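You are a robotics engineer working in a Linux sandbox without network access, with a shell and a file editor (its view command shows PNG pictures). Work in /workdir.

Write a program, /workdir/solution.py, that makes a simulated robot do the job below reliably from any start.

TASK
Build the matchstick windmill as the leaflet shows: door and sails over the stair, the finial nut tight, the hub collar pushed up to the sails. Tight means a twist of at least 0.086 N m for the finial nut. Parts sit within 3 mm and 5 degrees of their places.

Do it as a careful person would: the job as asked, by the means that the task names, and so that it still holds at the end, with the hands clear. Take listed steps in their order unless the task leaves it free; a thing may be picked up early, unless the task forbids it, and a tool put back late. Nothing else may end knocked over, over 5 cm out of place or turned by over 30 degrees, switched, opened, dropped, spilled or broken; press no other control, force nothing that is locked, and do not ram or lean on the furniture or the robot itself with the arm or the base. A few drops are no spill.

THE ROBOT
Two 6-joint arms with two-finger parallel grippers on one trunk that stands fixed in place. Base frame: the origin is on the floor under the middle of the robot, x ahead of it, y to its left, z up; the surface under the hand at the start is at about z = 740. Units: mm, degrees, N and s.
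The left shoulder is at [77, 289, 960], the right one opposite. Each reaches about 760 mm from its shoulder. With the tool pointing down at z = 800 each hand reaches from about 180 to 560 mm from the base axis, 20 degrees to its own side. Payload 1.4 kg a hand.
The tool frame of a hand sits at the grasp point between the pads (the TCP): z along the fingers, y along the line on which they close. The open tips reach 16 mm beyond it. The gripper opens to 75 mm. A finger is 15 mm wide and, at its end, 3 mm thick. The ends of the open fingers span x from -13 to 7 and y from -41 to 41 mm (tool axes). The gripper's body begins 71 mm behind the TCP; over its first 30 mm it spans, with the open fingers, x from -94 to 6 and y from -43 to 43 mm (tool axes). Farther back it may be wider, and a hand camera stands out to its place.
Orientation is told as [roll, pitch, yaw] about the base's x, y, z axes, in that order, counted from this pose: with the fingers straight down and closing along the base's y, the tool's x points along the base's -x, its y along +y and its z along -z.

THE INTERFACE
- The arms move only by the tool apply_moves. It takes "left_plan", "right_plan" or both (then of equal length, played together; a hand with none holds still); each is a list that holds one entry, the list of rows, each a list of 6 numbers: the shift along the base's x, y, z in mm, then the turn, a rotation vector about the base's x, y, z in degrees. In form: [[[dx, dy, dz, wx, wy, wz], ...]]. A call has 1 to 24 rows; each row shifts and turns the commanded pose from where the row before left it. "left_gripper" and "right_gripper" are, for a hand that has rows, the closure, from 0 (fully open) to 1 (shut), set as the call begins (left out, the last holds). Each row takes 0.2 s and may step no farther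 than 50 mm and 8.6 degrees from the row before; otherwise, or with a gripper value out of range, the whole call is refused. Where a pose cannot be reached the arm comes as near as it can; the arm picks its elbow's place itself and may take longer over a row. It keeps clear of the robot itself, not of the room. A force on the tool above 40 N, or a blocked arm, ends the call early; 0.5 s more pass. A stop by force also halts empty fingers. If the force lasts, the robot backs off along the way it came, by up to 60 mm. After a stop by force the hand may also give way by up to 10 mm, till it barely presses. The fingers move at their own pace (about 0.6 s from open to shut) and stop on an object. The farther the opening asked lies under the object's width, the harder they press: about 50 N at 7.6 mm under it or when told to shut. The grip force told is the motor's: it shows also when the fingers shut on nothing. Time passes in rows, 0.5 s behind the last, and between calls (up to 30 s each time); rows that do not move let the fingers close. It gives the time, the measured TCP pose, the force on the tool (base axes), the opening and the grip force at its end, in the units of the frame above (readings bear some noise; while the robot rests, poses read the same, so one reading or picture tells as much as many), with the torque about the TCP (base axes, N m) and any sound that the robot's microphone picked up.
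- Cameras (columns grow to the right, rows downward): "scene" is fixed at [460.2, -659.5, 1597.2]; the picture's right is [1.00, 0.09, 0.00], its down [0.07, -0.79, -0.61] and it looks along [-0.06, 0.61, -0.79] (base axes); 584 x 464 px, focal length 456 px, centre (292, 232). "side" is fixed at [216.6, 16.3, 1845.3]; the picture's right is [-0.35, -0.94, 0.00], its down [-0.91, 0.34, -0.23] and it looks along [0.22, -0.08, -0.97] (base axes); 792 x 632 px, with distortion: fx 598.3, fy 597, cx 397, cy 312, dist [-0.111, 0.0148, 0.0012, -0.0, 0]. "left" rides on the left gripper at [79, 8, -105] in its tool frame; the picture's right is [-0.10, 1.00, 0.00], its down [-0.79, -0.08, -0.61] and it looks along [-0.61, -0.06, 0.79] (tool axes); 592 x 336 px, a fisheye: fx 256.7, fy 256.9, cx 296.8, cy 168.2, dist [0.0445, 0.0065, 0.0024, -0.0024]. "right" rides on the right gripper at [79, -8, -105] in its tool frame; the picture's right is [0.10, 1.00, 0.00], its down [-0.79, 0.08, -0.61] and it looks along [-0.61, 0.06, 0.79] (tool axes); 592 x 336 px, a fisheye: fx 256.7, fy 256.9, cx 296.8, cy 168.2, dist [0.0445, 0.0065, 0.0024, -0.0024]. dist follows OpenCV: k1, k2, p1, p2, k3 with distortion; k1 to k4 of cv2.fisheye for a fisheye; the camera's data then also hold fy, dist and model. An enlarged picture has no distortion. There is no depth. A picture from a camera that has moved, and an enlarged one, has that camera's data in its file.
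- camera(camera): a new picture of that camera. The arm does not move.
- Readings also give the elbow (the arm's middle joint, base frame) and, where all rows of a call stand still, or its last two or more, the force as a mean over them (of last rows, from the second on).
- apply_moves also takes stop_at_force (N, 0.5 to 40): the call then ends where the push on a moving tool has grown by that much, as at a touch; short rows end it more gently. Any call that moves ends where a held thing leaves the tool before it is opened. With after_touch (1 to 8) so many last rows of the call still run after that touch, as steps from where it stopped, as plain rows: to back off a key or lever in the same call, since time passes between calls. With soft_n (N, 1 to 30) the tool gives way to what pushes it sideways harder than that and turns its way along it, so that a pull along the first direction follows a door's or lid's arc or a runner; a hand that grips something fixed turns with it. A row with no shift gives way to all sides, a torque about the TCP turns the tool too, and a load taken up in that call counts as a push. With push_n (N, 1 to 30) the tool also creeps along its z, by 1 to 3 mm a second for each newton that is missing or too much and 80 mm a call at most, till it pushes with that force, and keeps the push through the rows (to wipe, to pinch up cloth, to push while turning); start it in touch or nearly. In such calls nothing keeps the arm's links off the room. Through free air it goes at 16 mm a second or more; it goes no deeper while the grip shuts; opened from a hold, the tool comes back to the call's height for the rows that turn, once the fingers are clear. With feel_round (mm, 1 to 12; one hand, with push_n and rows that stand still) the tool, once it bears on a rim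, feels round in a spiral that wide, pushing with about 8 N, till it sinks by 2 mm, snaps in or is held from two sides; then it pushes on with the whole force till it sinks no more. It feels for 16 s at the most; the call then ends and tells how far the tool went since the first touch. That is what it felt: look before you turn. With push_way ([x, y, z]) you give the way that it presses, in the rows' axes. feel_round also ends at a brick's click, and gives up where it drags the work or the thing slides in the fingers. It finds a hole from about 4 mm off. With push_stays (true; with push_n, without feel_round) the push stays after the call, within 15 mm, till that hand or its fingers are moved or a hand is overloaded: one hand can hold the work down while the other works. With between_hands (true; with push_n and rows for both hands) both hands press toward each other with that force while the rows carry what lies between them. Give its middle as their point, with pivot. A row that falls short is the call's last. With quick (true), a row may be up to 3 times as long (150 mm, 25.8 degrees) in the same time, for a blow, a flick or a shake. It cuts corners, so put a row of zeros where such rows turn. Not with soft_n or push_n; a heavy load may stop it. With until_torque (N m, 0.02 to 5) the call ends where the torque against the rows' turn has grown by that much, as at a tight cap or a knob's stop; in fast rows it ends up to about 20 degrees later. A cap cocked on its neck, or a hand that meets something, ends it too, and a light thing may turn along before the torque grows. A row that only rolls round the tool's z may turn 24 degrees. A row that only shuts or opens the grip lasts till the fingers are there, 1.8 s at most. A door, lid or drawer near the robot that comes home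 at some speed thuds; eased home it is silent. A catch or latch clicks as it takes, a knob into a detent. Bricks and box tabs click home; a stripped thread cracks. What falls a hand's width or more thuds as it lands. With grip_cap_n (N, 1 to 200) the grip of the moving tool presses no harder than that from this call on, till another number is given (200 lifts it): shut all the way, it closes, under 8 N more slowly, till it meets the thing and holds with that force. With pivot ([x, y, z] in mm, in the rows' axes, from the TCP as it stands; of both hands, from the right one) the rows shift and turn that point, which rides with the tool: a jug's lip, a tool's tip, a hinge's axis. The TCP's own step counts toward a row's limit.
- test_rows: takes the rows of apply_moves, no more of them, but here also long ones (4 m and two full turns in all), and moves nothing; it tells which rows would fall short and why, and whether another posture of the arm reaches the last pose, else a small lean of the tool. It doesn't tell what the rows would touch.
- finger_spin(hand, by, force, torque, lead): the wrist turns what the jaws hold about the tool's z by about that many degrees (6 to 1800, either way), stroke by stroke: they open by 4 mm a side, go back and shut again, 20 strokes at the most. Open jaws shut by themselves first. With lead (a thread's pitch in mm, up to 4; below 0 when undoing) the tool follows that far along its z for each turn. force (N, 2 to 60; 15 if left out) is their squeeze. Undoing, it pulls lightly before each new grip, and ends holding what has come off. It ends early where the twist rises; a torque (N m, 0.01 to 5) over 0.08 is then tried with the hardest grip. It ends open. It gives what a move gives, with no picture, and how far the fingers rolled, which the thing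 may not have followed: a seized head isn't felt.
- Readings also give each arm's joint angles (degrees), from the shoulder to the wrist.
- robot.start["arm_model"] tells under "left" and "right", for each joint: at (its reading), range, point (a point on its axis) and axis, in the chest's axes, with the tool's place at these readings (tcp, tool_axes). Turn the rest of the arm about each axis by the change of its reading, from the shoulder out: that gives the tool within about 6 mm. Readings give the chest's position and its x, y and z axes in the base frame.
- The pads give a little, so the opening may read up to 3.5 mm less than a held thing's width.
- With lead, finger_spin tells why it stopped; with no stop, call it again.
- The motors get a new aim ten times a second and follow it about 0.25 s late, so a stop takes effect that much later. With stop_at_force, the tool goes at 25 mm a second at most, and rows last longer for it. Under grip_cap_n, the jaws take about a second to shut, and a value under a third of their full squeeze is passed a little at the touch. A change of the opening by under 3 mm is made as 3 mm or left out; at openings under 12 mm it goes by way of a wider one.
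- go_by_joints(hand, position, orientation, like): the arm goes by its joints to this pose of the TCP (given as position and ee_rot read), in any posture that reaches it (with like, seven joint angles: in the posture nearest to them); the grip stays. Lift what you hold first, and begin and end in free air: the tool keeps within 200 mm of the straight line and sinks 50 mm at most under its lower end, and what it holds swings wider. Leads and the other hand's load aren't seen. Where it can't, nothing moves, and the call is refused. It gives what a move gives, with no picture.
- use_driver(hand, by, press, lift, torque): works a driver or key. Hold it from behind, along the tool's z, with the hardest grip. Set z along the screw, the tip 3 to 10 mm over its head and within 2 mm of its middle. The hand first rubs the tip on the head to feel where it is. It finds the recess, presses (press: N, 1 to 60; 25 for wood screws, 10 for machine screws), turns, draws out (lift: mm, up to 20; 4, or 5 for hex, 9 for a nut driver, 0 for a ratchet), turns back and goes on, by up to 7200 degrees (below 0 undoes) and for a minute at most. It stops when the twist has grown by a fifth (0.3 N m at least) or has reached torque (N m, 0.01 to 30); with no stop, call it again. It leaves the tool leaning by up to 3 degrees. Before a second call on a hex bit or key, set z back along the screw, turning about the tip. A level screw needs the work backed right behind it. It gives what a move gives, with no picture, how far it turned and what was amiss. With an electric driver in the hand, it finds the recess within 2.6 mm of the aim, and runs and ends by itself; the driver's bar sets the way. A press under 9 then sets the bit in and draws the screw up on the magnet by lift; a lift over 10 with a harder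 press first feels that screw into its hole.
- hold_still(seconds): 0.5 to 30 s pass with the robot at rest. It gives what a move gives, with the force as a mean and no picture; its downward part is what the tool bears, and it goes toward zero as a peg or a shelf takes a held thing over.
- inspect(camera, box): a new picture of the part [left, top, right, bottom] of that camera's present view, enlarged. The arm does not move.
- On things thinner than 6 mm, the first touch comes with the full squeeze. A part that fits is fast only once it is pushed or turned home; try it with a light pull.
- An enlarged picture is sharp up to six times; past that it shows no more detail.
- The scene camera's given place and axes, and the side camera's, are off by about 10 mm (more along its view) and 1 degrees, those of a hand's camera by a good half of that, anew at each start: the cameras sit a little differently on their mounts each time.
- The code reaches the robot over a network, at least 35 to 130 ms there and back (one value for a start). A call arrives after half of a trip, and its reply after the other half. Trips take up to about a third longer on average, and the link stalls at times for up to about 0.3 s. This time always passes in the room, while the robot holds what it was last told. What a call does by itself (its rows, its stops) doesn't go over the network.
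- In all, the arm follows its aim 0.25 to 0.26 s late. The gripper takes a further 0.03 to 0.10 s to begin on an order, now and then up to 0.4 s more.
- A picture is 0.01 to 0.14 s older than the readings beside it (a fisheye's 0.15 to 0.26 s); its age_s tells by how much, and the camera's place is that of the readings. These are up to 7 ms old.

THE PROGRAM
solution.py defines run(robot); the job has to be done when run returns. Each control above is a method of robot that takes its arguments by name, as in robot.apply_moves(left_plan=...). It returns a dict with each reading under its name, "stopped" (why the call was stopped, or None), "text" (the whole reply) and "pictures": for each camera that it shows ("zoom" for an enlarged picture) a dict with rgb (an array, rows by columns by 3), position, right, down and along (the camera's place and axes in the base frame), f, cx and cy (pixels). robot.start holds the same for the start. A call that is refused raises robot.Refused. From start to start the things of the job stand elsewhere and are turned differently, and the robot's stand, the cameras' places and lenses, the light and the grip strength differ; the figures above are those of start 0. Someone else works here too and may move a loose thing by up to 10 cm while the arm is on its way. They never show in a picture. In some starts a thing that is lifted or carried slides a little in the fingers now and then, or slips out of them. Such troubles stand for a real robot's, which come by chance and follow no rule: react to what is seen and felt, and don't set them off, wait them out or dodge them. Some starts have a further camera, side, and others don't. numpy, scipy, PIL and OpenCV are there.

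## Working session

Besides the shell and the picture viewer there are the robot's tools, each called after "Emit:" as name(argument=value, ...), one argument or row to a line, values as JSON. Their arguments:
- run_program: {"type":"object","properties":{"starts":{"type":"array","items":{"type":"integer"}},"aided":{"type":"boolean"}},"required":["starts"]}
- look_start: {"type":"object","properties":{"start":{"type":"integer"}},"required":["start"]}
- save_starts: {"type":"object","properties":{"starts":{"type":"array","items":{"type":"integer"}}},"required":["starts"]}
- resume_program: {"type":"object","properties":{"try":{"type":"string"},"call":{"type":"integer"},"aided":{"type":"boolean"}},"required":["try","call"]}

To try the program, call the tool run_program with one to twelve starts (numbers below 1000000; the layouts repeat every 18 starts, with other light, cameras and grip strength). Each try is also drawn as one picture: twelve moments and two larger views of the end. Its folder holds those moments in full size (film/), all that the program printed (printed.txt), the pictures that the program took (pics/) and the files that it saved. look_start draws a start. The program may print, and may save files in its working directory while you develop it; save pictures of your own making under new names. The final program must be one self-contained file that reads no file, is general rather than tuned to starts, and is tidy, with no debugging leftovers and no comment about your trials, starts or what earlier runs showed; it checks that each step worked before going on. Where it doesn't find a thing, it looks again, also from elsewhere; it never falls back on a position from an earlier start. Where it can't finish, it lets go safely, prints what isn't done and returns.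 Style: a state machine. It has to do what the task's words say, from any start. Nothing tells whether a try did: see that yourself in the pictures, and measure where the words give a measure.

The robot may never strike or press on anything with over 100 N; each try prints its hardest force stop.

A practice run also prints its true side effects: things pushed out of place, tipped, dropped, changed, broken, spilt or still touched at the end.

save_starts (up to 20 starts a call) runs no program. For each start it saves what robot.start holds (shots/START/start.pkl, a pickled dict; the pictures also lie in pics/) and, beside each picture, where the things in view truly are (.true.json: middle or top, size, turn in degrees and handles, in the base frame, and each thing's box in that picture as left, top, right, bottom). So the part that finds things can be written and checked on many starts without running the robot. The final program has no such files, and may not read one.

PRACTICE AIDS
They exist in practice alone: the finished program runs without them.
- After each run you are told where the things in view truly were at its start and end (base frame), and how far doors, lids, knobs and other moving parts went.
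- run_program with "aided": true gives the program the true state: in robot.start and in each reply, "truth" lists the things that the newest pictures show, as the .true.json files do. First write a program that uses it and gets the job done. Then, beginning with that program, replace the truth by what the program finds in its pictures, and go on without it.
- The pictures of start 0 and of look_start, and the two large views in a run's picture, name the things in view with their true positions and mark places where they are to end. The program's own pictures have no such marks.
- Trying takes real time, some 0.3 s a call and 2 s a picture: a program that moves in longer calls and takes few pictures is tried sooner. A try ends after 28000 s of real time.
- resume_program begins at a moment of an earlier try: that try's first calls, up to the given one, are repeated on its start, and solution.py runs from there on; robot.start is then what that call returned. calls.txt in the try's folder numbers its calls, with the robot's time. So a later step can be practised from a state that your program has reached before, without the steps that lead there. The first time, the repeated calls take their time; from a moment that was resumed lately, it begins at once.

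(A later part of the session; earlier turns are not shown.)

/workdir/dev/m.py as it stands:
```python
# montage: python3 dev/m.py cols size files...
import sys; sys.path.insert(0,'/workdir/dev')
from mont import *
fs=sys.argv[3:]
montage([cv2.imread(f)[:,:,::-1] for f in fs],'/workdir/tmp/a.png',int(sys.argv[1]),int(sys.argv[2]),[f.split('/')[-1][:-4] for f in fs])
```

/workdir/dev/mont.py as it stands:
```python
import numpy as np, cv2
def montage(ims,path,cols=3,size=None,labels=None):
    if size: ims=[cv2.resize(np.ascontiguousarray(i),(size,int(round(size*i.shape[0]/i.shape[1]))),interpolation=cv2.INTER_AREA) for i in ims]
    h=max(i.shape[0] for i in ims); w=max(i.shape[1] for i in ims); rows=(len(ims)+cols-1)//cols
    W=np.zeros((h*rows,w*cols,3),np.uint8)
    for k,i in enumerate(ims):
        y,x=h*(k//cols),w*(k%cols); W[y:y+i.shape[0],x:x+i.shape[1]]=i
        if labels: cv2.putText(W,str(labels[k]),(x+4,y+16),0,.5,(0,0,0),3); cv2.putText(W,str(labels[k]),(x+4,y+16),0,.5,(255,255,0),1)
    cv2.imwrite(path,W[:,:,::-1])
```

View /workdir/tmp/a.png

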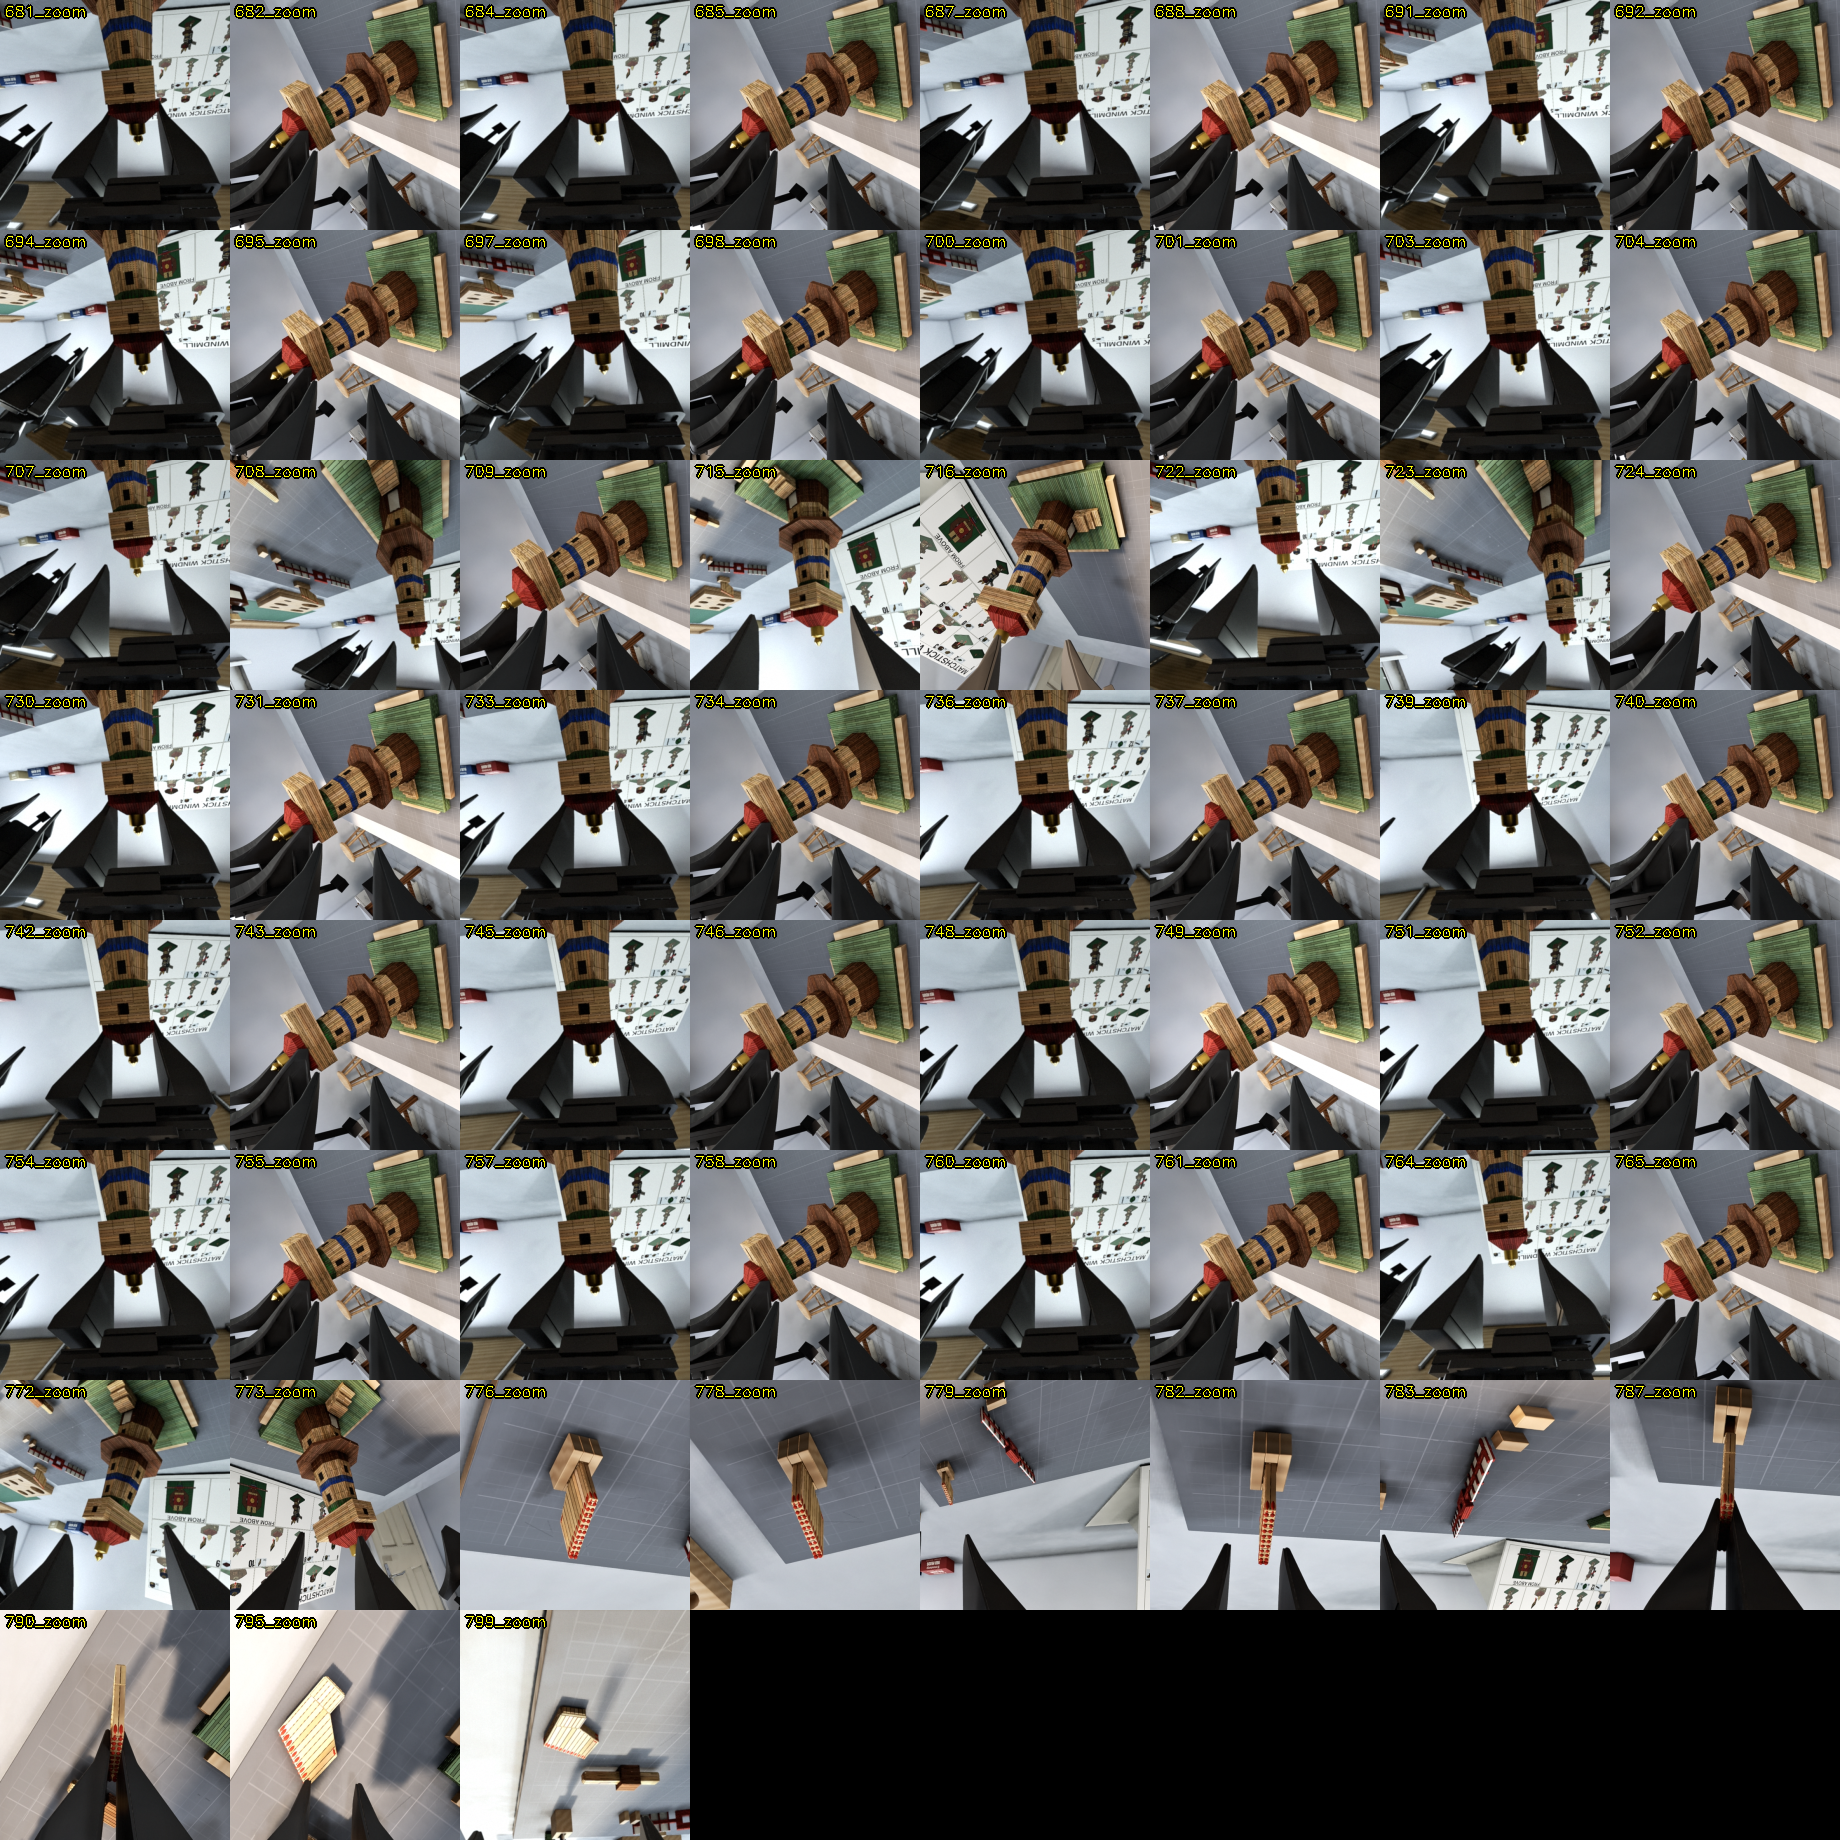

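```bash
cd /workdir; export OMP_NUM_THREADS=1 OPENBLAS_NUM_THREADS=1; F=$(ls runs/074_start317/pics/*.png | sed 's/.*\///' | sort -n | awk -F_ '$1>788 && $1<850 {print "runs/074_start317/pics/"$0}' | head -15); python3 dev/m.py 5 330 $F; cp tmp/a.png tmp/b.png; grep -n "" runs/074_start318/calls.txt | awk 'NR>560 && NR<900' | grep -v "apply_moves\|inspect" | head -20; F=$(ls runs/074_start318/pics/*.png | sed 's/.*\///' | sort -n | awk -F_ '$1>760 && $1<1000 {print "runs/074_start318/pics/"$0}' | awk 'NR%2==0' | head -48); python3 dev/m.py 8 200 $F
```

```text
602:602 1227.1 s go_by_joints
611:611 1245.5 s go_by_joints
616:616 1259.2 s go_by_joints
621:621 1270.3 s go_by_joints
708:708 1426.5 s go_by_joints
711:711 1429.9 s go_by_joints
838:838 1705.9 s go_by_joints
839:839 1706.7 s go_by_joints
894:894 1827.8 s go_by_joints
895:895 1828.6 s go_by_joints
```

View /workdir/tmp/b.png

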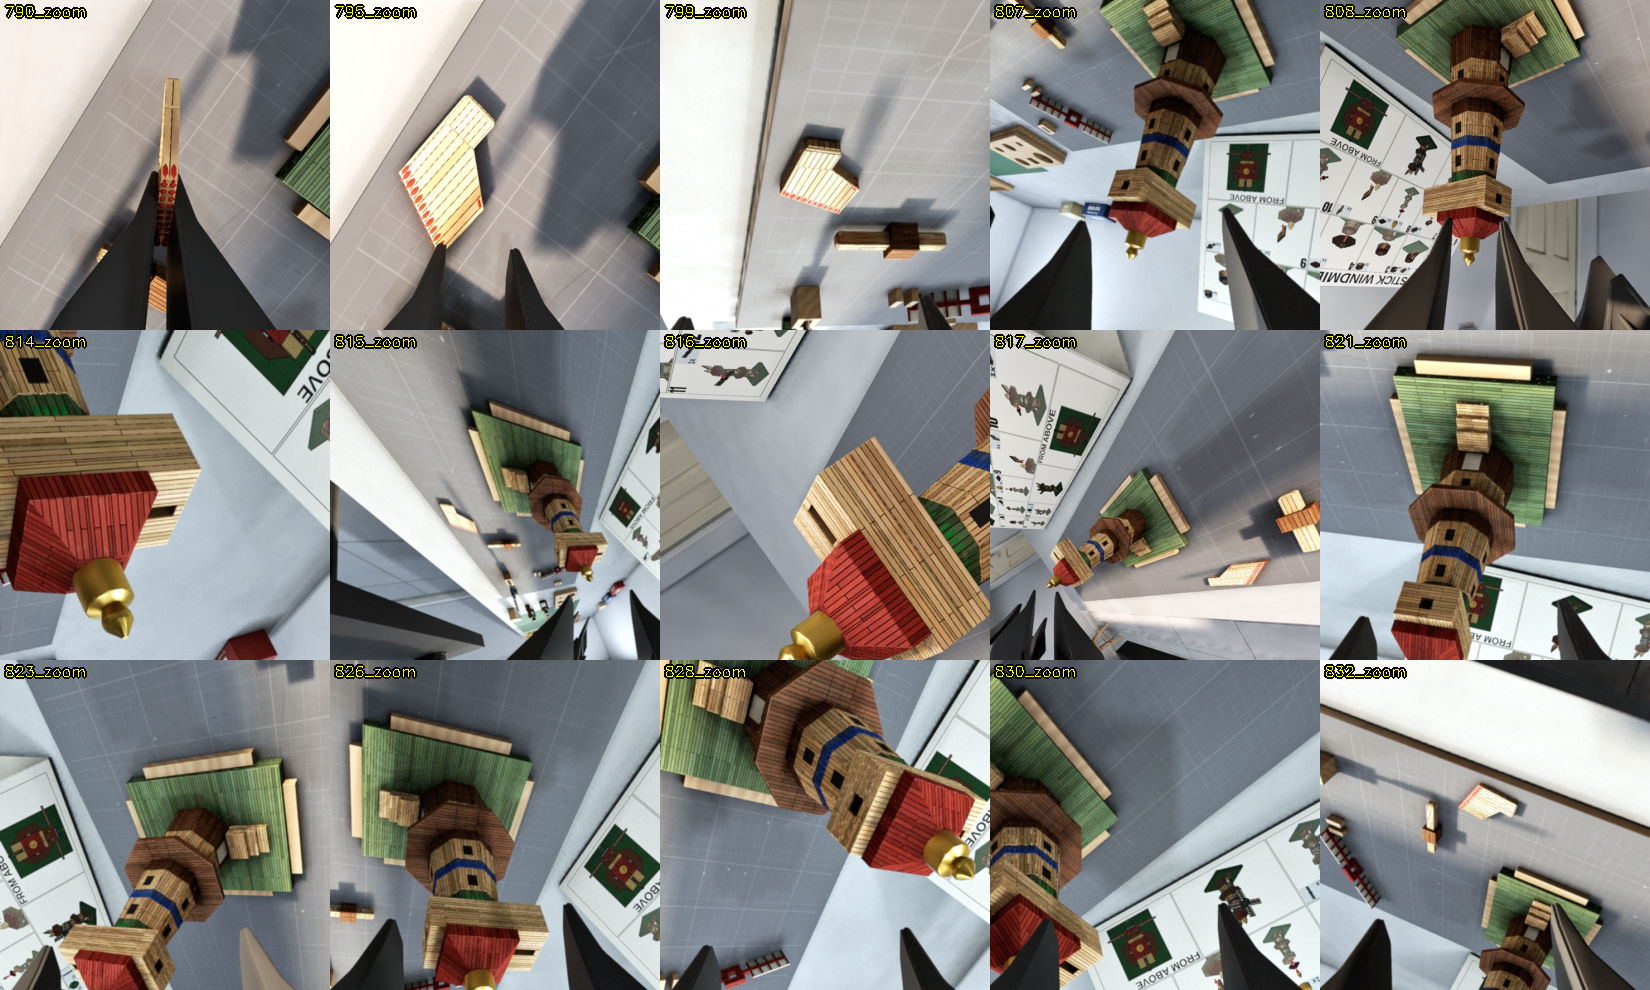

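View /workdir/tmp/a.png

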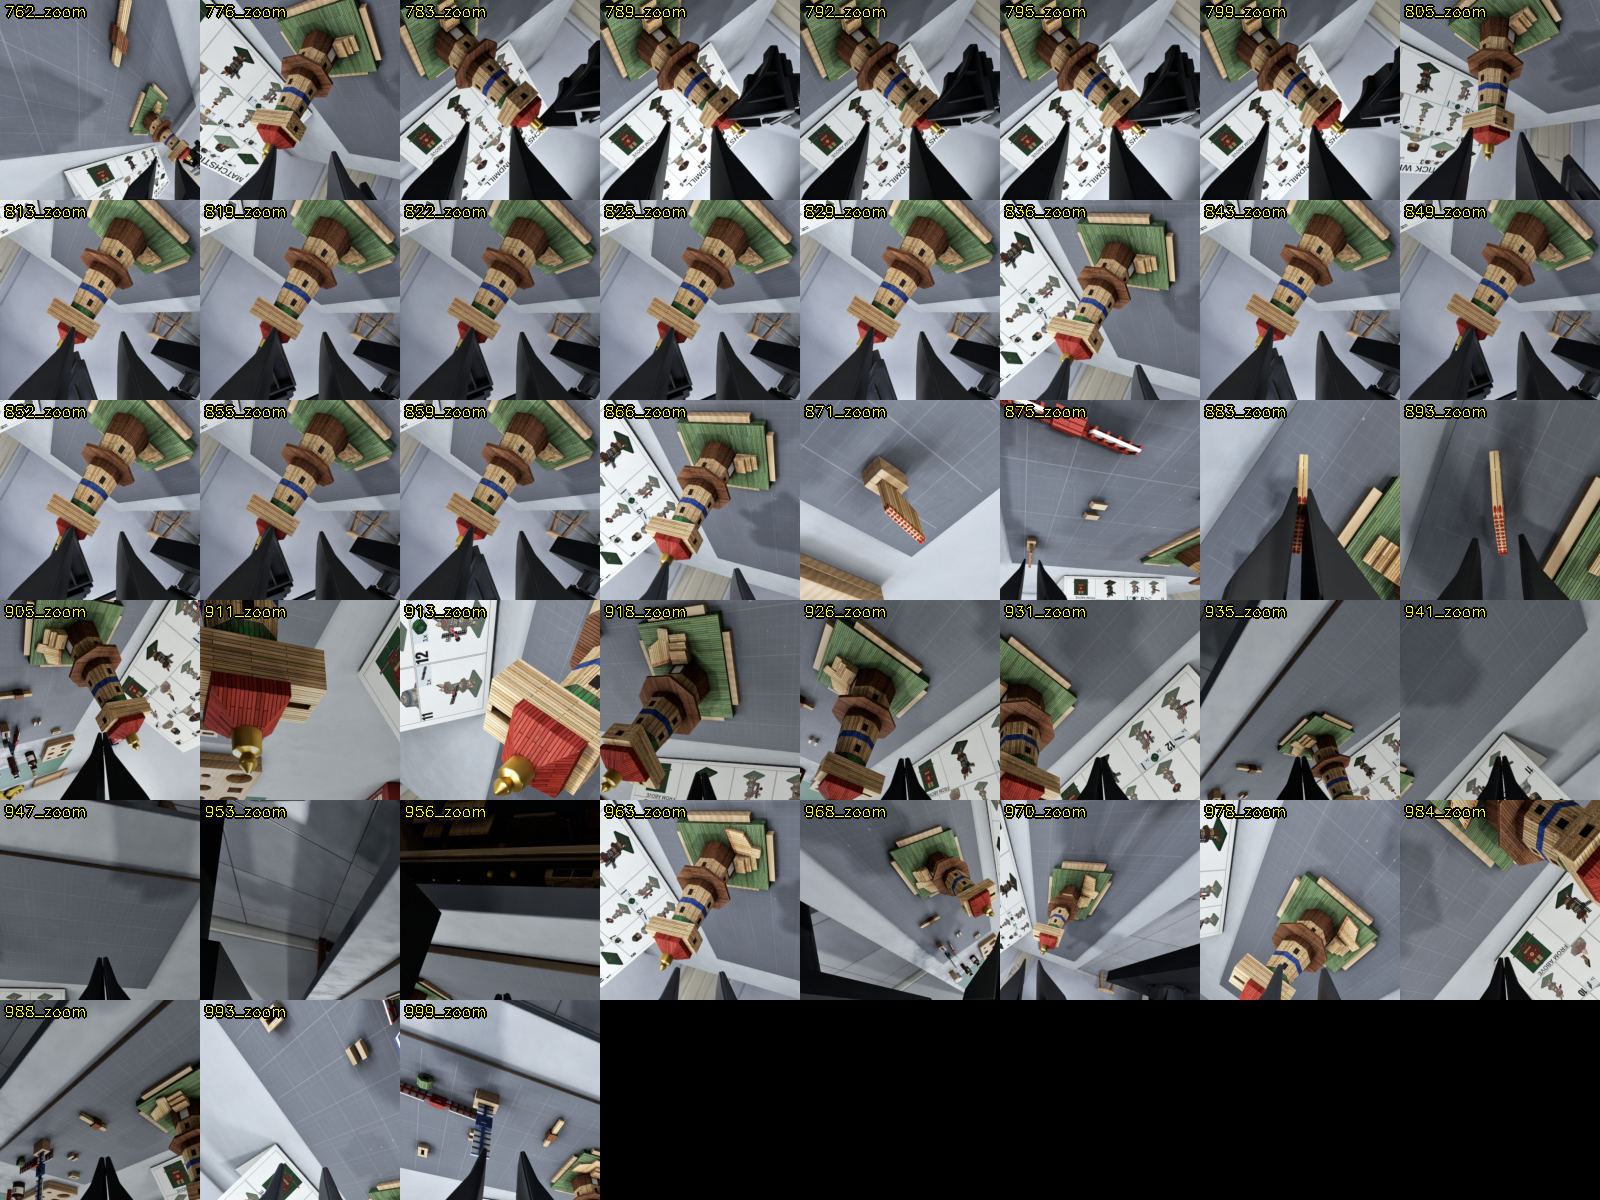

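```bash
cd /workdir; export OMP_NUM_THREADS=1 OPENBLAS_NUM_THREADS=1; ls runs/065_start155/ck | tr '\n' ' ' | cut -c1-3000 | tail -c 1300; grep -n "tail vane" runs/065_start155/log.txt | head; python3 dev/m.py 3 520 runs/074_start318/pics/918_zoom.png runs/074_start318/pics/926_zoom.png runs/074_start318/pics/963_zoom.png runs/074_start318/pics/978_zoom.png runs/074_start318/pics/905_zoom.png runs/074_start318/pics/988_zoom.png
```

```text
in.pkl 0318_let-go.pkl 0322_accept.pkl 0322_locate.pkl 0328_make-room.pkl 0328_plan.pkl 0328_take.pkl 0337_plan.pkl 0337_present.pkl 0344_join.pkl 0360_let-go.pkl 0364_accept.pkl 0364_locate.pkl 0364_make-room.pkl 0364_plan.pkl 0364_take.pkl 0374_plan.pkl 0374_set-down.pkl 0382_locate.pkl 0382_make-room.pkl 0382_plan.pkl 0382_take.pkl 0392_plan.pkl 0392_present.pkl 0399_join.pkl 0413_let-go.pkl 0418_accept.pkl 0418_tighten.pkl 0575_review.pkl 0583_locate.pkl 0589_make-room.pkl 0589_plan.pkl 0589_take.pkl 0597_plan.pkl 0597_set-down.pkl 0605_locate.pkl 0605_make-room.pkl 0605_plan.pkl 0605_take.pkl 0614_plan.pkl 0614_present.pkl 0621_join.pkl 0635_let-go.pkl 0639_accept.pkl 0639_locate.pkl 0639_make-room.pkl 0639_plan.pkl 0639_take.pkl 0648_plan.pkl 0648_present.pkl 0654_join.pkl 0679_let-go.pkl 0683_accept.pkl 0683_locate.pkl 0683_make-room.pkl 0683_plan.pkl 0683_take.pkl 0693_plan.pkl 0693_present.pkl 0700_join.pkl 0731_let-go.pkl 0735_accept.pkl 0735_locate.pkl 0740_make-room.pkl 0740_plan.pkl 0740_take.pkl 0750_plan.pkl 0750_present.pkl 0755_join.pkl 0772_let-go.pkl 0776_accept.pkl 0776_locate.pkl 0781_make-room.pkl 0781_plan.pkl 0781_take.pkl 0792_plan.pkl 0792_present.pkl 0799_join.pkl 0822_let-go.pkl 0826_nudge.pkl 0843_accept.pkl 0843_inspect.pkl 0856_finish.pkl lens.pkl 
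397:583 == locate tail vane 1615s
399:586  seen tail vane [  69.4 -365.4   26.4] up [0.0, 0.01, 1.0] s0.60 c1.5 lead inf n1
401:589  seen tail vane [  69.8 -365.    26.1] up [-0.0, 0.01, 1.0] s0.60 c1.3 lead inf n2
402:589 == make_room tail vane 1622s
403:589 == plan tail vane 1625s
405:589 == take tail vane 1626s
410:597 == plan tail vane 1641s
412:597 == set_down tail vane 1642s
415:605 == locate tail vane 1655s
416:605 == make_room tail vane 1655s
```

View /workdir/tmp/a.png

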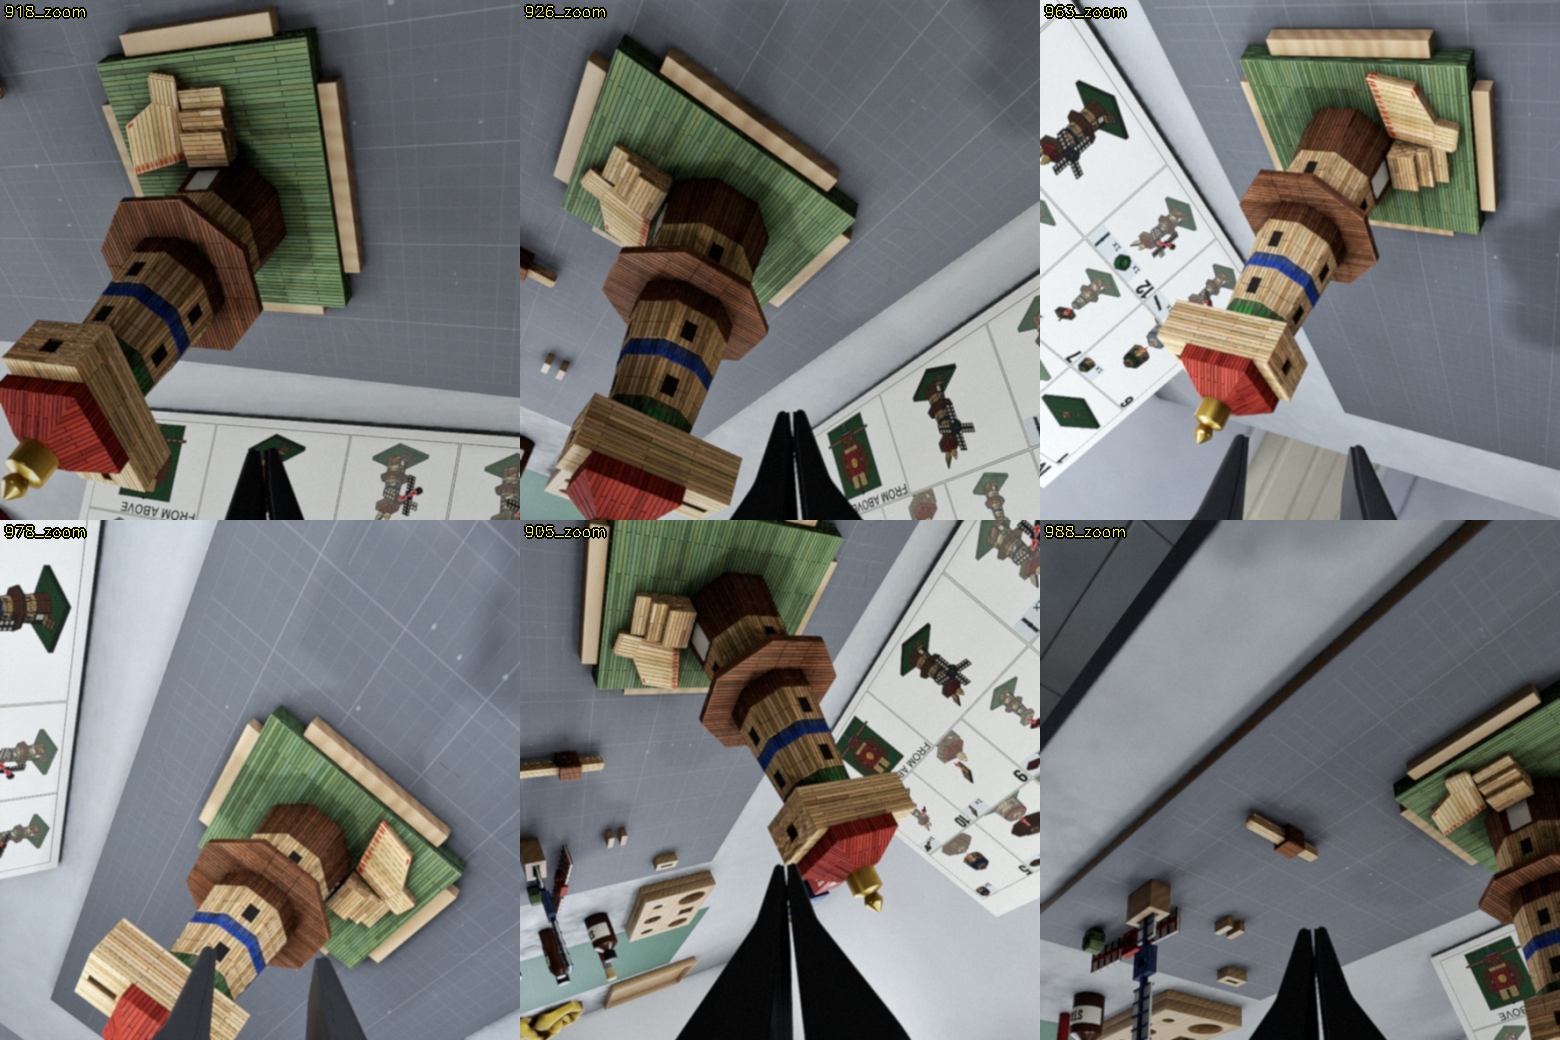

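```bash
cd /workdir; cat src/h_scene.py
```

```text
from g_hand import *

# ----------------------------------------------------------------------------
# The scene: what stands where, and how the hands get round it
# ----------------------------------------------------------------------------

MAT_HEIGHT = 752.0
NEW_POSTURE = 12.0      # how many degrees the joints may turn before a camera's place has to be found anew
FARTHEST_GROUND = 720.0
GROUND_ON_BOARD = shift(15, 0, 0)
TOWER_ON_GROUND = np.array([10.0, 0.0, 12.0])
MAT_COLOUR = np.array(SHADES[MAT][1]) / np.mean(SHADES[MAT][1])
# Steps that take a hand out of a tight place: up, toward the shoulder, and back along the fingers.
DETOURS = [(0, 0, 0), (30, 0, 0), (60, 20, 0), (0, 60, 0), (0, 0, 60), (110, 30, 0), (50, 110, 0), (110, -30, 30),
           (170, 60, 0), (130, 150, 0), (190, -20, 0), (240, 130, 0)]


def surroundings_solids():
    """Room to keep out of, from the board's middle: the leaflet behind it, the tools to its right."""
    leaflet = [(x + 0.35 * (z + 12), y, z) for x in (180, 500) for y in (-285, 230) for z in (-12, 330)]
    return [(np.array(leaflet, float), OTHER), box((48, 174), (-690, -478), (-12, 10), OTHER),
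            box((-185, 35), (-700, -535), (-12, 110), OTHER)]


class Scene:
    """Both hands and all that is known to stand on the table."""

    def __init__(self, robot):
        self.robot = robot
        self.hands = [Hand(robot, name) for name in SIDES]
        self.board = Body(Shape(board_solids(), 8), shift(450, 100, MAT_HEIGHT))
        self.ground = Body(Shape(ground_solids(), 3), None)
        self.ground.built = True
        self.holders = Body(Shape(holder_solids(), 4), None)
        self.surroundings = Body(Shape(surroundings_solids(), 200), None)
        self.unseen = Body(Shape([box(700, 1400, (-12, 140), OTHER)], 200), None)
        self.keep_out = [self.surroundings, self.unseen]
        self.set_board(self.board.pose)
        self.parts, self.random = [], np.random.default_rng(0)
        self.poor_eyes = []     # the cameras' places where the step at hand has failed

    def set_board(self, at):
        self.board.pose = self.holders.pose = self.surroundings.pose = self.unseen.pose = at
        self.ground.pose = at @ GROUND_ON_BOARD

    def standing(self, without=()):
        """The bodies that are known and not in a hand."""
        held = [hand.load.part for hand in self.hands if hand.load]
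        parts = [part for part in self.parts if part.pose is not None and part not in held]
        return [body for body in [self.board, self.ground, self.holders] + parts if body not in without]

    def presumed(self, without=()):
        """Parts that are not seen in their holders or on their seats, but might be there."""
        parts = [part for part in self.parts if part not in without]
        return ([Body(p.shape, self.board.pose @ p.holder) for p in parts if p.holder is not None and not p.in_holder]
                + [Body(p.shape, p.goal()) for p in parts if p.pose is None and p.handled and p.guide.built])

    def obstacles(self, without=()):
        return self.standing([self.board, *without]) + self.presumed(without)

    def next_part(self):
        return next((part for part in self.parts if not part.built), None)

    def built_on(self, body):
        return [part for part in self.parts if part.built and part.parent is body]

    def move(self, body, at):
        """Notes a new pose of the ground or a part; what is built on it goes along."""
        for part in self.built_on(body) if body.pose is not None else ():
            self.move(part, at @ inv(body.pose) @ part.pose)
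        body.pose = at

    def twist(self, angle):
        """A turn about the tower's axis."""
        return about(apply(self.ground.pose, TOWER_ON_GROUND), turn(Z, angle))

    def lean(self, push, height):
        """The tilt of the tower that shifts what is at a height by a level push."""
        foot = apply(self.ground.pose, TOWER_ON_GROUND) + 25 * unit(push)
        return about(foot, expm(np.cross(Z, push) / (height - foot[2])))

    def other(self, hand):
        return self.hands[self.hands[0] is hand]

    # Getting about

    def room(self, hand, tools, opening=None, carried=None, without=(), enough=25.0, brush=0.0, flare=0.0):
        """How far the arm keeps from everything at some tool poses.

        The tips count as higher over the mat by brush, and the fingers as thicker by flare for each mm behind them.
        """
        opening = hand.opening if opening is None else opening
        balls = gripper_balls(opening)
        balls[:, 3] += flare * np.clip(8 - balls[:, 2], 0, 70)
        if carried is not None:
            balls = np.vstack([balls, carried])
        centres, radii = link_balls(hand.side, tools)
        centres = np.concatenate([centres, apply(tools, balls[:, :3])], 1)
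        tips = np.r_[0 * radii, (balls[:, 2] > 5) * brush]
        radii = np.r_[radii, balls[:, 3]]
        return np.min([clearance(centres, radii, self.obstacles(without) + self.keep_out, enough),
                       clearance(centres + np.outer(tips, Z), radii, [self.board], enough),
                       body_room(hand.side, hand.model.joints(tools, rounds=0), opening)], 0)

    def arm_balls(self, hand, tools):
        balls = np.vstack([BODY_BALLS[[0, 3, 12, 15, 16, 18, -1]] + [0, 0, 0, 10], (-10, 0, -20, 55)])
        centres, radii = link_balls(hand.side, tools)
        return np.concatenate([centres, apply(tools, balls[:, :3])], -2), np.r_[radii, balls[:, 3]]

    def room_between_arms(self, hand, tools, other_tool=None):
        other = self.other(hand)
        theirs, their_radii = self.arm_balls(other, other.tool if other_tool is None else other_tool)
        ours, radii = self.arm_balls(hand, tools)
        return (norm(ours[:, :, None] - theirs) - radii[:, None] - their_radii).min((1, 2))

    def route(self, hand, goal, opening):
        """Corners, in joint readings, of a way to a pose that keeps clear of everything."""
        start, end = hand.q, hand.model.joints(goal)
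        carried = shape_balls(hand.load.part.shape, hand.load.pose) if hand.load else None

        def room_at(qs):
            tools = hand.model.true(np.array(qs))
            return np.minimum(self.room(hand, tools, opening, carried), self.room_between_arms(hand, tools))

        end_rooms = room_at([start, end])

        def free(a, b, margin):
            qs = np.vstack([a, joint_line(hand.side, a, b, min(margin + 4, 16))])
            away = [norm(forward(hand.side, qs)[:, :3, 3] - forward(hand.side, q)[:3, 3]) for q in (start, end)]
            needed = np.minimum(margin, np.minimum(*(r - 1.5 + 0.1 * d for r, d in zip(end_rooms, away))))
            return (room_at(qs[::4]) > needed[::4]).all() and (room_at(qs) > needed).all()

        def shifted(tool, step):
            return np.clip(hand.model.joints(shift(step) @ tool),
                           LOWEST + np.radians([4, 4, 18, 4, 4, 4]), HIGHEST - 4 * DEG)

        def detours(tool, own, margin):
            inward = unit((shoulder(hand.side) - tool[:3, 3]) * [1, 1, 0])
            steps = np.array(DETOURS) @ [Z, inward, -tool[:3, 2]]
            return [(norm(step), q) for step in steps for q in [shifted(tool, step) if step.any() else own]
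                    if free(own, q, margin)]

        rest = hand.model.joints(self.rest_pose(hand))
        for margin in (20, 10, 4):
            if free(start, end, margin):
                return [end]
            outs, ins = detours(hand.tool, start, margin), detours(goal, end, margin)
            for (_, a), (_, b) in sorted(itertools.product(outs, ins), key=lambda p: p[0][0] + p[1][0]):
                if free(a, b, margin):
                    return [a, b, end]
            a, b = (next((q for _, q in ways if free(q, rest, margin)), None) for ways in (outs, ins))
            if a is not None and b is not None:
                return [a, rest, b, end]

        def way_to_rest(own):
            """Tries random steps, each from the end of an earlier one, until the way to the rest pose is free."""
            ways = [[own]]
            for margin in np.linspace(12, 4, 200):
                way = ways[int(len(ways) * self.random.random() ** 0.5)]
                q = shifted(hand.model.true(way[-1]), self.random.normal(25 * Z, 40))
                if free(way[-1], q, margin):
                    ways.append(way + [q])
                    if free(q, rest, margin):
                        return ways[-1]
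            raise NoWay(f"the {hand.name} arm finds no free way")

        return way_to_rest(start) + [rest] + way_to_rest(end)[::-1]

    def travel(self, hand, goal, opening=None):
        """Takes a hand to a pose through free air, slowing toward the end; its fingers may be set on the way."""
        path = [hand.q]
        for corner in self.route(hand, goal, opening):
            if norm(corner - path[-1]) > 1e-6:
                path.extend(joint_line(hand.side, path[-1], corner, 26 if hand.load else 36))
        if opening is not None:
            hand.grip(opening)
        if len(path) > 1:
            hand.follow(path[1:-1] + [path[-1] + share * (path[-2] - path[-1]) for share in (0.4, 0.12, 0)])
        if not hand.in_step:
            hand.reset()

    def try_travel(self, hand, goal):
        """Travels to a pose if it is within reach and free; tells whether it was."""
        if slack(hand.model.joints(goal)) > 3 and min(self.room(hand, goal[None])[0],
                                                      self.room_between_arms(hand, goal[None])[0]) > 10:
            with contextlib.suppress(NoWay):
                self.travel(hand, goal)
                return True
        return False

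    def rest_pose(self, hand):
        return pose(tool_axes(hand.side * 25 * DEG, 10 * DEG), (235, hand.side * 400, 1010))

    def park(self, hand):
        if norm(gap(hand.tool, self.rest_pose(hand))[:3]) > 30:
            self.travel(hand, self.rest_pose(hand))

    def aimed(self, hand, point, distance, rot, off_axis=20.0, sideways=0.0):
        """The tool pose with axes rot that shows a point, from a distance, beside the fingers."""
        sight = hand.mount[:3, :3] @ turn(Y, sideways) @ [0, -np.sin(off_axis * DEG), np.cos(off_axis * DEG)]
        return pose(rot, point - (rot @ (distance * sight + hand.mount[:3, 3])[..., None])[..., 0])

    def viewpoints(self, hand, point, distances):
        """Tool poses within reach that show a point, and the camera's lines of sight."""
        heading, lean, roll, sideways, distance = np.stack(np.meshgrid(*map(np.radians, (
            range(-75, 76, 15), range(0, 61, 15), range(-60, 61, 30), (-38, 0, 38))), distances)).reshape(5, -1)
        axes = tool_axes(hand.bearing(point) + heading, lean, roll)
        tools = self.aimed(hand, point, distance[:, None], axes, sideways=sideways)
        q = hand.model.joints(tools, rounds=0)
        tools = tools[(slack(q) > 8) & (body_room(hand.side, q) > 22) & (tools[:, 2, 3] > MAT_HEIGHT + 60)]
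        return tools, point - (tools @ hand.mount)[:, :3, 3]

    def go_to_best(self, hand, tools, costs, points, subjects=()):
        """Takes a hand to the cheapest of some viewpoints that is free, where hiding some points costs more."""
        joints, cameras = hand.model.joints(tools, rounds=0), tools @ hand.mount
        eyes = cameras[:, :3, 3]
        sideways = (unit(points.mean(0) - eyes) * cameras[:, :3, 0]).sum(1)
        costs = costs + norm(joints - hand.q) / 8 + 3 * sideways ** 2
        for eye in self.poor_eyes:
            costs += 1.5 * np.exp(-(norm(eyes - eye) / 120) ** 2)
        order = np.argsort(costs)
        order = order[self.room_between_arms(hand, tools[order]) > 35][:400]
        screens, ranked = self.standing(subjects) + self.other(hand).outline(), []
        batches = np.split(order, range(20, len(order), 20)) if len(order) else []
        for _ in range(8):
            while batches and (len(ranked) < 6 or costs[batches[0][0]] < min(ranked)[0]):
                batch = batches.pop(0)
                for k in batch[self.room(hand, tools[batch]) > 22]:
                    depth = cast(eyes[k], unit(points - eyes[k]), screens + hand.arm(joints[k])[:3])[0]
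                    ranked.append((costs[k] + 6 * np.mean(depth < norm(points - eyes[k]) - 3), k))
            if not ranked:
                break
            best = min(ranked)[1]
            with contextlib.suppress(NoWay):
                return self.travel(hand, tools[best])
            ranked = [(cost, k) for cost, k in ranked if norm((joints[k] - joints[best])[:5]) > 20 * DEG]
        raise NoWay(f"the {hand.name} hand finds no place to look from")

    def look_along(self, hand, point, radius, sight, distance=380):
        """Takes a view of a patch of the table, as nearly as may be along a line of sight."""
        tools, sights = self.viewpoints(hand, point, (distance, distance + 50))
        ring = point + 0.8 * radius * turn(Z, np.arange(8) * 45 * DEG)[:, 0]
        costs = 4 * norm(unit(sights) - unit(sight)) + norm(sights) / 300
        self.go_to_best(hand, tools, costs, np.vstack([point, ring]), [self.ground, self.holders])
        return self.look(hand, point, radius)

    def face(self, hand, points, subjects, distances, aside):
        """Puts a hand where its camera sees some points from the front, by an angle toward its own side."""
        tools, sights = self.viewpoints(hand, points.mean(0), distances)
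        wanted = turn(Z, -hand.side * aside) @ (0.87, 0, -0.5)
        self.go_to_best(hand, tools, 4 * norm(unit(sights) - wanted) + norm(sights) / 300, points, subjects)

    def watch(self, hand, points, subjects, sweep=()):
        """Puts a hand where its camera sees some points across the line of sight of the other hand's.

        It keeps clear of the poses through which the other hand is going to sweep.
        """
        other, middle = self.other(hand), points.mean(0)
        theirs = unit(middle - (other.tool @ other.mount)[:3, 3])
        tools, sights = self.viewpoints(hand, middle, (230, 290, 360, 440, 530))
        costs = (unit(sights) @ theirs) ** 2 * 3 + (norm(sights) / 330) ** 2 + (unit(sights)[:, 2] + 0.42) ** 2 * 8
        for tool in sweep:
            clear = self.room_between_arms(hand, tools, tool) > 35
            tools, costs = tools[clear], costs[clear]
        self.go_to_best(hand, tools, costs, points, subjects)

    # Looking

    def bodies(self, without=()):
        """All parts and fixtures where they are, held ones too."""
        held = [Body(h.load.part.shape, h.tool @ h.load.pose) for h in self.hands
                if h.load and h.load.part not in without]
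        return self.standing(without) + held

    def look(self, hand, point, radius, strained=False):
        """A view of a ball in the room, with the camera's place checked against the mat or else the mill.

        An arm that presses on something is bent beyond its readings, so nothing is learnt from it.
        """
        view = self.picture(hand, point, radius)
        if self.place_camera(hand, view, learn=not strained):
            return view
        if not strained and hand.model.strayed(hand.q) > NEW_POSTURE:
            self.locate(hand)
        strayed = np.inf if strained else hand.model.strayed(hand.q)
        view.pose, lever = hand.tool @ view.mount, hand.tool[:3, :3] @ view.mount[:3, 3]
        doubt = (3 + min(strayed, 10)) * ArmModel.SCATTER
        view.doubt = carried(doubt + 2 * (strayed > NEW_POSTURE) * hand.model.uncertainty(hand.q, hand.play), lever)
        if strayed > NEW_POSTURE and not strained and self.place_by_mill(view, view.doubt):
            hand.model.correct(hand.q, hand.play, view.tool)
        view.screens[0].pose = view.tool
        return view

    def place_by_mill(self, view, doubt):
        """Moves a view's camera to where the built parts say it is; tells whether they do."""
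        built, expected = [part for part in self.parts if part.built], view.pose
        fit = fit_camera(view, doubt, None, built + [self.ground], self.bodies(built + [self.ground]), 6)
        note('bymill', fit, gap(expected @ inv(view.mount), view.tool))  #dev
        if fit.share > 0.5 and fit.count > 40:
            return True
        view.pose = expected
        return False

    def adopt(self, hands, views):
        """Takes over for the arms' models where a fit has put their cameras."""
        for hand, view in zip(hands, views):
            hand.model.correct(hand.q, hand.play, view.tool)

    def picture(self, hand, point, radius):
        view = hand.picture(point, radius)
        view.screens += self.other(hand).outline()
        return view

    def locate(self, hand, reach=2.0):
        """Checks a camera's place from a wide picture of the mat where it sees the most of it."""
        camera = hand.tool @ hand.mount
        points = apply(self.board.pose, Grid.PIECES[::7, 2:])
        sights = points - camera[:3, 3]
        local = unit(sights) @ camera[:3, :3]
        shown = (local[:, 2] > 0.5) & (np.abs(local[:, 1]) < 0.55) & (unit(sights)[:, 2] < -0.35)
        screens = self.bodies([self.board]) + [hand.gripper()] + hand.arm()[:3] + self.other(hand).outline()
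        shown[shown] = cast(camera[:3, 3], unit(sights[shown]), screens)[3] < 0
        if shown.sum() < 10:
            return False
        near = (local[shown] @ local[shown].T > np.cos(24 * DEG)) / norm(sights[shown]) ** 2
        middle = np.average(points[shown], 0, near[near.sum(1).argmax()])
        return self.place_camera(hand, self.picture(hand, middle, 0.5 * norm(middle - camera[:3, 3])), reach)

    def place_camera(self, hand, view, reach=2.0, learn=True):
        """Moves a view's camera to where the mat says it is, and teaches the arm's model that."""
        tool, others = hand.tool, self.bodies([self.board, self.ground])
        self.balance(hand, view, others + [self.ground])
        lever, expected = view.pose[:3, 3] - tool[:3, 3], view.pose
        doubt, fits = carried(hand.model.uncertainty(hand.q, hand.play), lever), []
        for widening, distance in ((2 if learn else 8, reach), (40, max(reach, 8))):
            if not fits or fits[0][0].share < 0.72 and fits[0][0].expected > 100 and len(hand.model.sightings) > 2:
                view.pose = expected
                fits.append((fit_camera(view, widening * doubt, self.board, [self.ground], others, distance), widening))
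        fit, widening = max(fits, key=lambda option: option[0].count - option[1] / 4)
        view.pose = fit.pose
        slip = Grid(view, self.board, others + [self.ground] + view.screens).slip(view)
        if slip.any():
            note('slip', slip)  #dev
            view.pose = shift(slip) @ view.pose
            fit = fit_camera(view, spread(1.5, 0.3), self.board, [self.ground], others, 1.5)
        view.fit = fit  #dev
        if fit.share < 0.65 or fit.count < 100:
            view.pose = expected
            return False
        view.pose, view.doubt = fit.pose, widening * doubt
        if learn:
            hand.model.learn(hand.q, hand.play, view.tool, carried(fit.doubt, -lever))
        view.doubt = np.linalg.inv(np.linalg.inv(fit.doubt) / 4 + np.linalg.inv(view.doubt))
        view.screens[0].pose = view.tool
        return True

    def balance(self, hand, view, others):
        """Sets the camera's colour gains so that the mat has its known colour."""
        uv = np.stack(np.meshgrid(*(np.linspace(20, n - 20, 16) for n in view.size)), -1).reshape(-1, 2)
        uv = uv[view.cast(uv, [self.board] + others + view.screens)[1] == MAT]
        if len(uv) > 40:
            rgb = sample(cv2.blur(np.float32(view.rgb), (7, 7)), uv)
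            seen = np.median(rgb / (rgb.mean(1, keepdims=True) + 1), 0)
            hand.balanced += 1
            hand.gain = hand.gain * np.clip(MAT_COLOUR / seen * seen.mean(), 0.87, 1.15) ** max(1 / hand.balanced, 0.3)
            view.develop(hand.gain)

    def measure_mount(self, hand):
        """Finds how the camera sits on the hand from a picture of the open fingers, if that shows them well."""
        view = hand.picture(apply(hand.tool, (0, 0, 0)), 80)
        view.pose, view.screens = view.mount, [Body(Shape([box((-94, 8), 130, (-100, -42), BLACK)], 200), np.eye(4))]
        shape = Shape(finger_solids(hand.opening)[:4], 1.5)
        steps, fits = np.array(list(itertools.product(range(-2, 3), repeat=3))), []
        for step in steps[np.argsort(norm(steps))] * [9, 9, 15]:
            fits.append(fit_shape(shape, shift(view.mount[:3, :3] @ step), spread(8, 0.5), [view], [], 9))
            if fits[-1].share > 0.75:
                break
        fit = max(fits, key=lambda fit: fit.share)
        note('mount', fit.share, fit.count, len(fits))  #dev
        if fit.share > 0.65:
            hand.mount_error, hand.mount_known = inv(fit.pose) @ hand.mount_error, True
        return fit  #dev

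    def ground_in(self, view, whole=True):
        """The outline in a view of the green ground and, roughly, its middle in the room; or None.

        The leaflet has drawings of the ground too; being high over the mat, they seem to lie out of reach.
        """
        red, green, blue = np.moveaxis(cv2.GaussianBlur(np.float32(view.rgb), (0, 0), 2), 2, 0)
        green = (green > 1.06 * np.maximum(red, blue) + 2).astype(np.uint8)
        best, least = None, 0.55
        for outline in cv2.findContours(green, cv2.RETR_EXTERNAL, cv2.CHAIN_APPROX_NONE)[0]:
            outline = outline[:, 0].astype(float)
            if len(outline) > 80 and (view.shows(outline).all() or not whole):
                flat = view.on_plane(outline, MAT_HEIGHT + GROUND_SIZE[2])[:, :2].astype(np.float32)
                middle, sides, _ = cv2.minAreaRect(flat)
                unlike = (np.abs(np.log((np.sort(sides) + 1) / GROUND_SIZE[1::-1])).max()
                          + 1 - cv2.contourArea(flat) / (np.prod(sides) + 1))
                if unlike < least and norm(middle) < FARTHEST_GROUND:
                    best, least = (outline, np.r_[middle, MAT_HEIGHT + GROUND_SIZE[2]]), unlike
        return best

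    def views_of_ground(self, hand):
        """Looks for the ground, first where the board is taken to be and then all round."""
        for aside in ((0, 0), (0, 160), (0, -160), (-110, 0), (90, 0), (-110, 200), (-110, -200)):
            point = self.ground.pose[:3, 3] + (*aside, 0)
            tools = self.aimed(hand, point, 380, tool_axes(hand.bearing(point), np.radians([15, 30, 45])), 18)
            if any(self.try_travel(hand, tool) for tool in tools):
                if not hand.mount_known:
                    self.measure_mount(hand)
                found = hand.mount_known and self.ground_in(hand.picture(point, 330), whole=False)
                view = found and hand.picture(found[1], 170)
                if view and (found := self.ground_in(view)):
                    yield view, *found

    def align_with_ground(self, hand, view, outline):
        """Moves a view's camera, within its doubt, until an outline in it lies on the ground's."""
        start, top = view.pose, self.ground.pose[:3, 3] + GROUND_SIZE * Z
        lever = start[:3, 3] - hand.tool[:3, 3]
        root = np.linalg.cholesky(carried(hand.model.uncertainty(hand.q, hand.play), lever))

        def misses(x):
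            view.pose = moved(start, root @ x)
            flat = view.on_plane(outline[::len(outline) // 60], top[2]) - top
            return np.r_[(np.abs(flat) - GROUND_SIZE / 2)[:, :2].max(1) / 5, x]

        misses(least_squares(misses, np.zeros(6), loss="soft_l1").x)
        view.screens[0].pose = view.tool

    def calibrate(self, hand):
        """Ties a hand's readings to the board, from pictures of the ground taken in several postures."""
        supposed = self.board.pose
        for view, outline, middle in self.views_of_ground(hand):
            if hand is self.hands[0]:
                self.set_board(shift(*middle[:2], MAT_HEIGHT) @ inv(GROUND_ON_BOARD))
            self.align_with_ground(hand, view, outline)
            if self.place_camera(hand, view, 10):
                break
            self.set_board(supposed)
        else:
            raise Trouble(f"the {hand.name} camera does not find its fingers and the ground")
        point = self.ground.pose[:3, 3] + GROUND_SIZE * Z
        for aside, lean, roll in ((0, 20, 0), (0, 40, 0), (30, 35, 0), (-30, 35, 0), (0, 30, 50), (0, 30, -50)):
            axes = tool_axes(hand.bearing(point) + aside * DEG, lean * DEG, roll * DEG)
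            if self.try_travel(hand, self.aimed(hand, point, 330, axes)):
                self.place_camera(hand, self.picture(hand, point, 120), 6)
```

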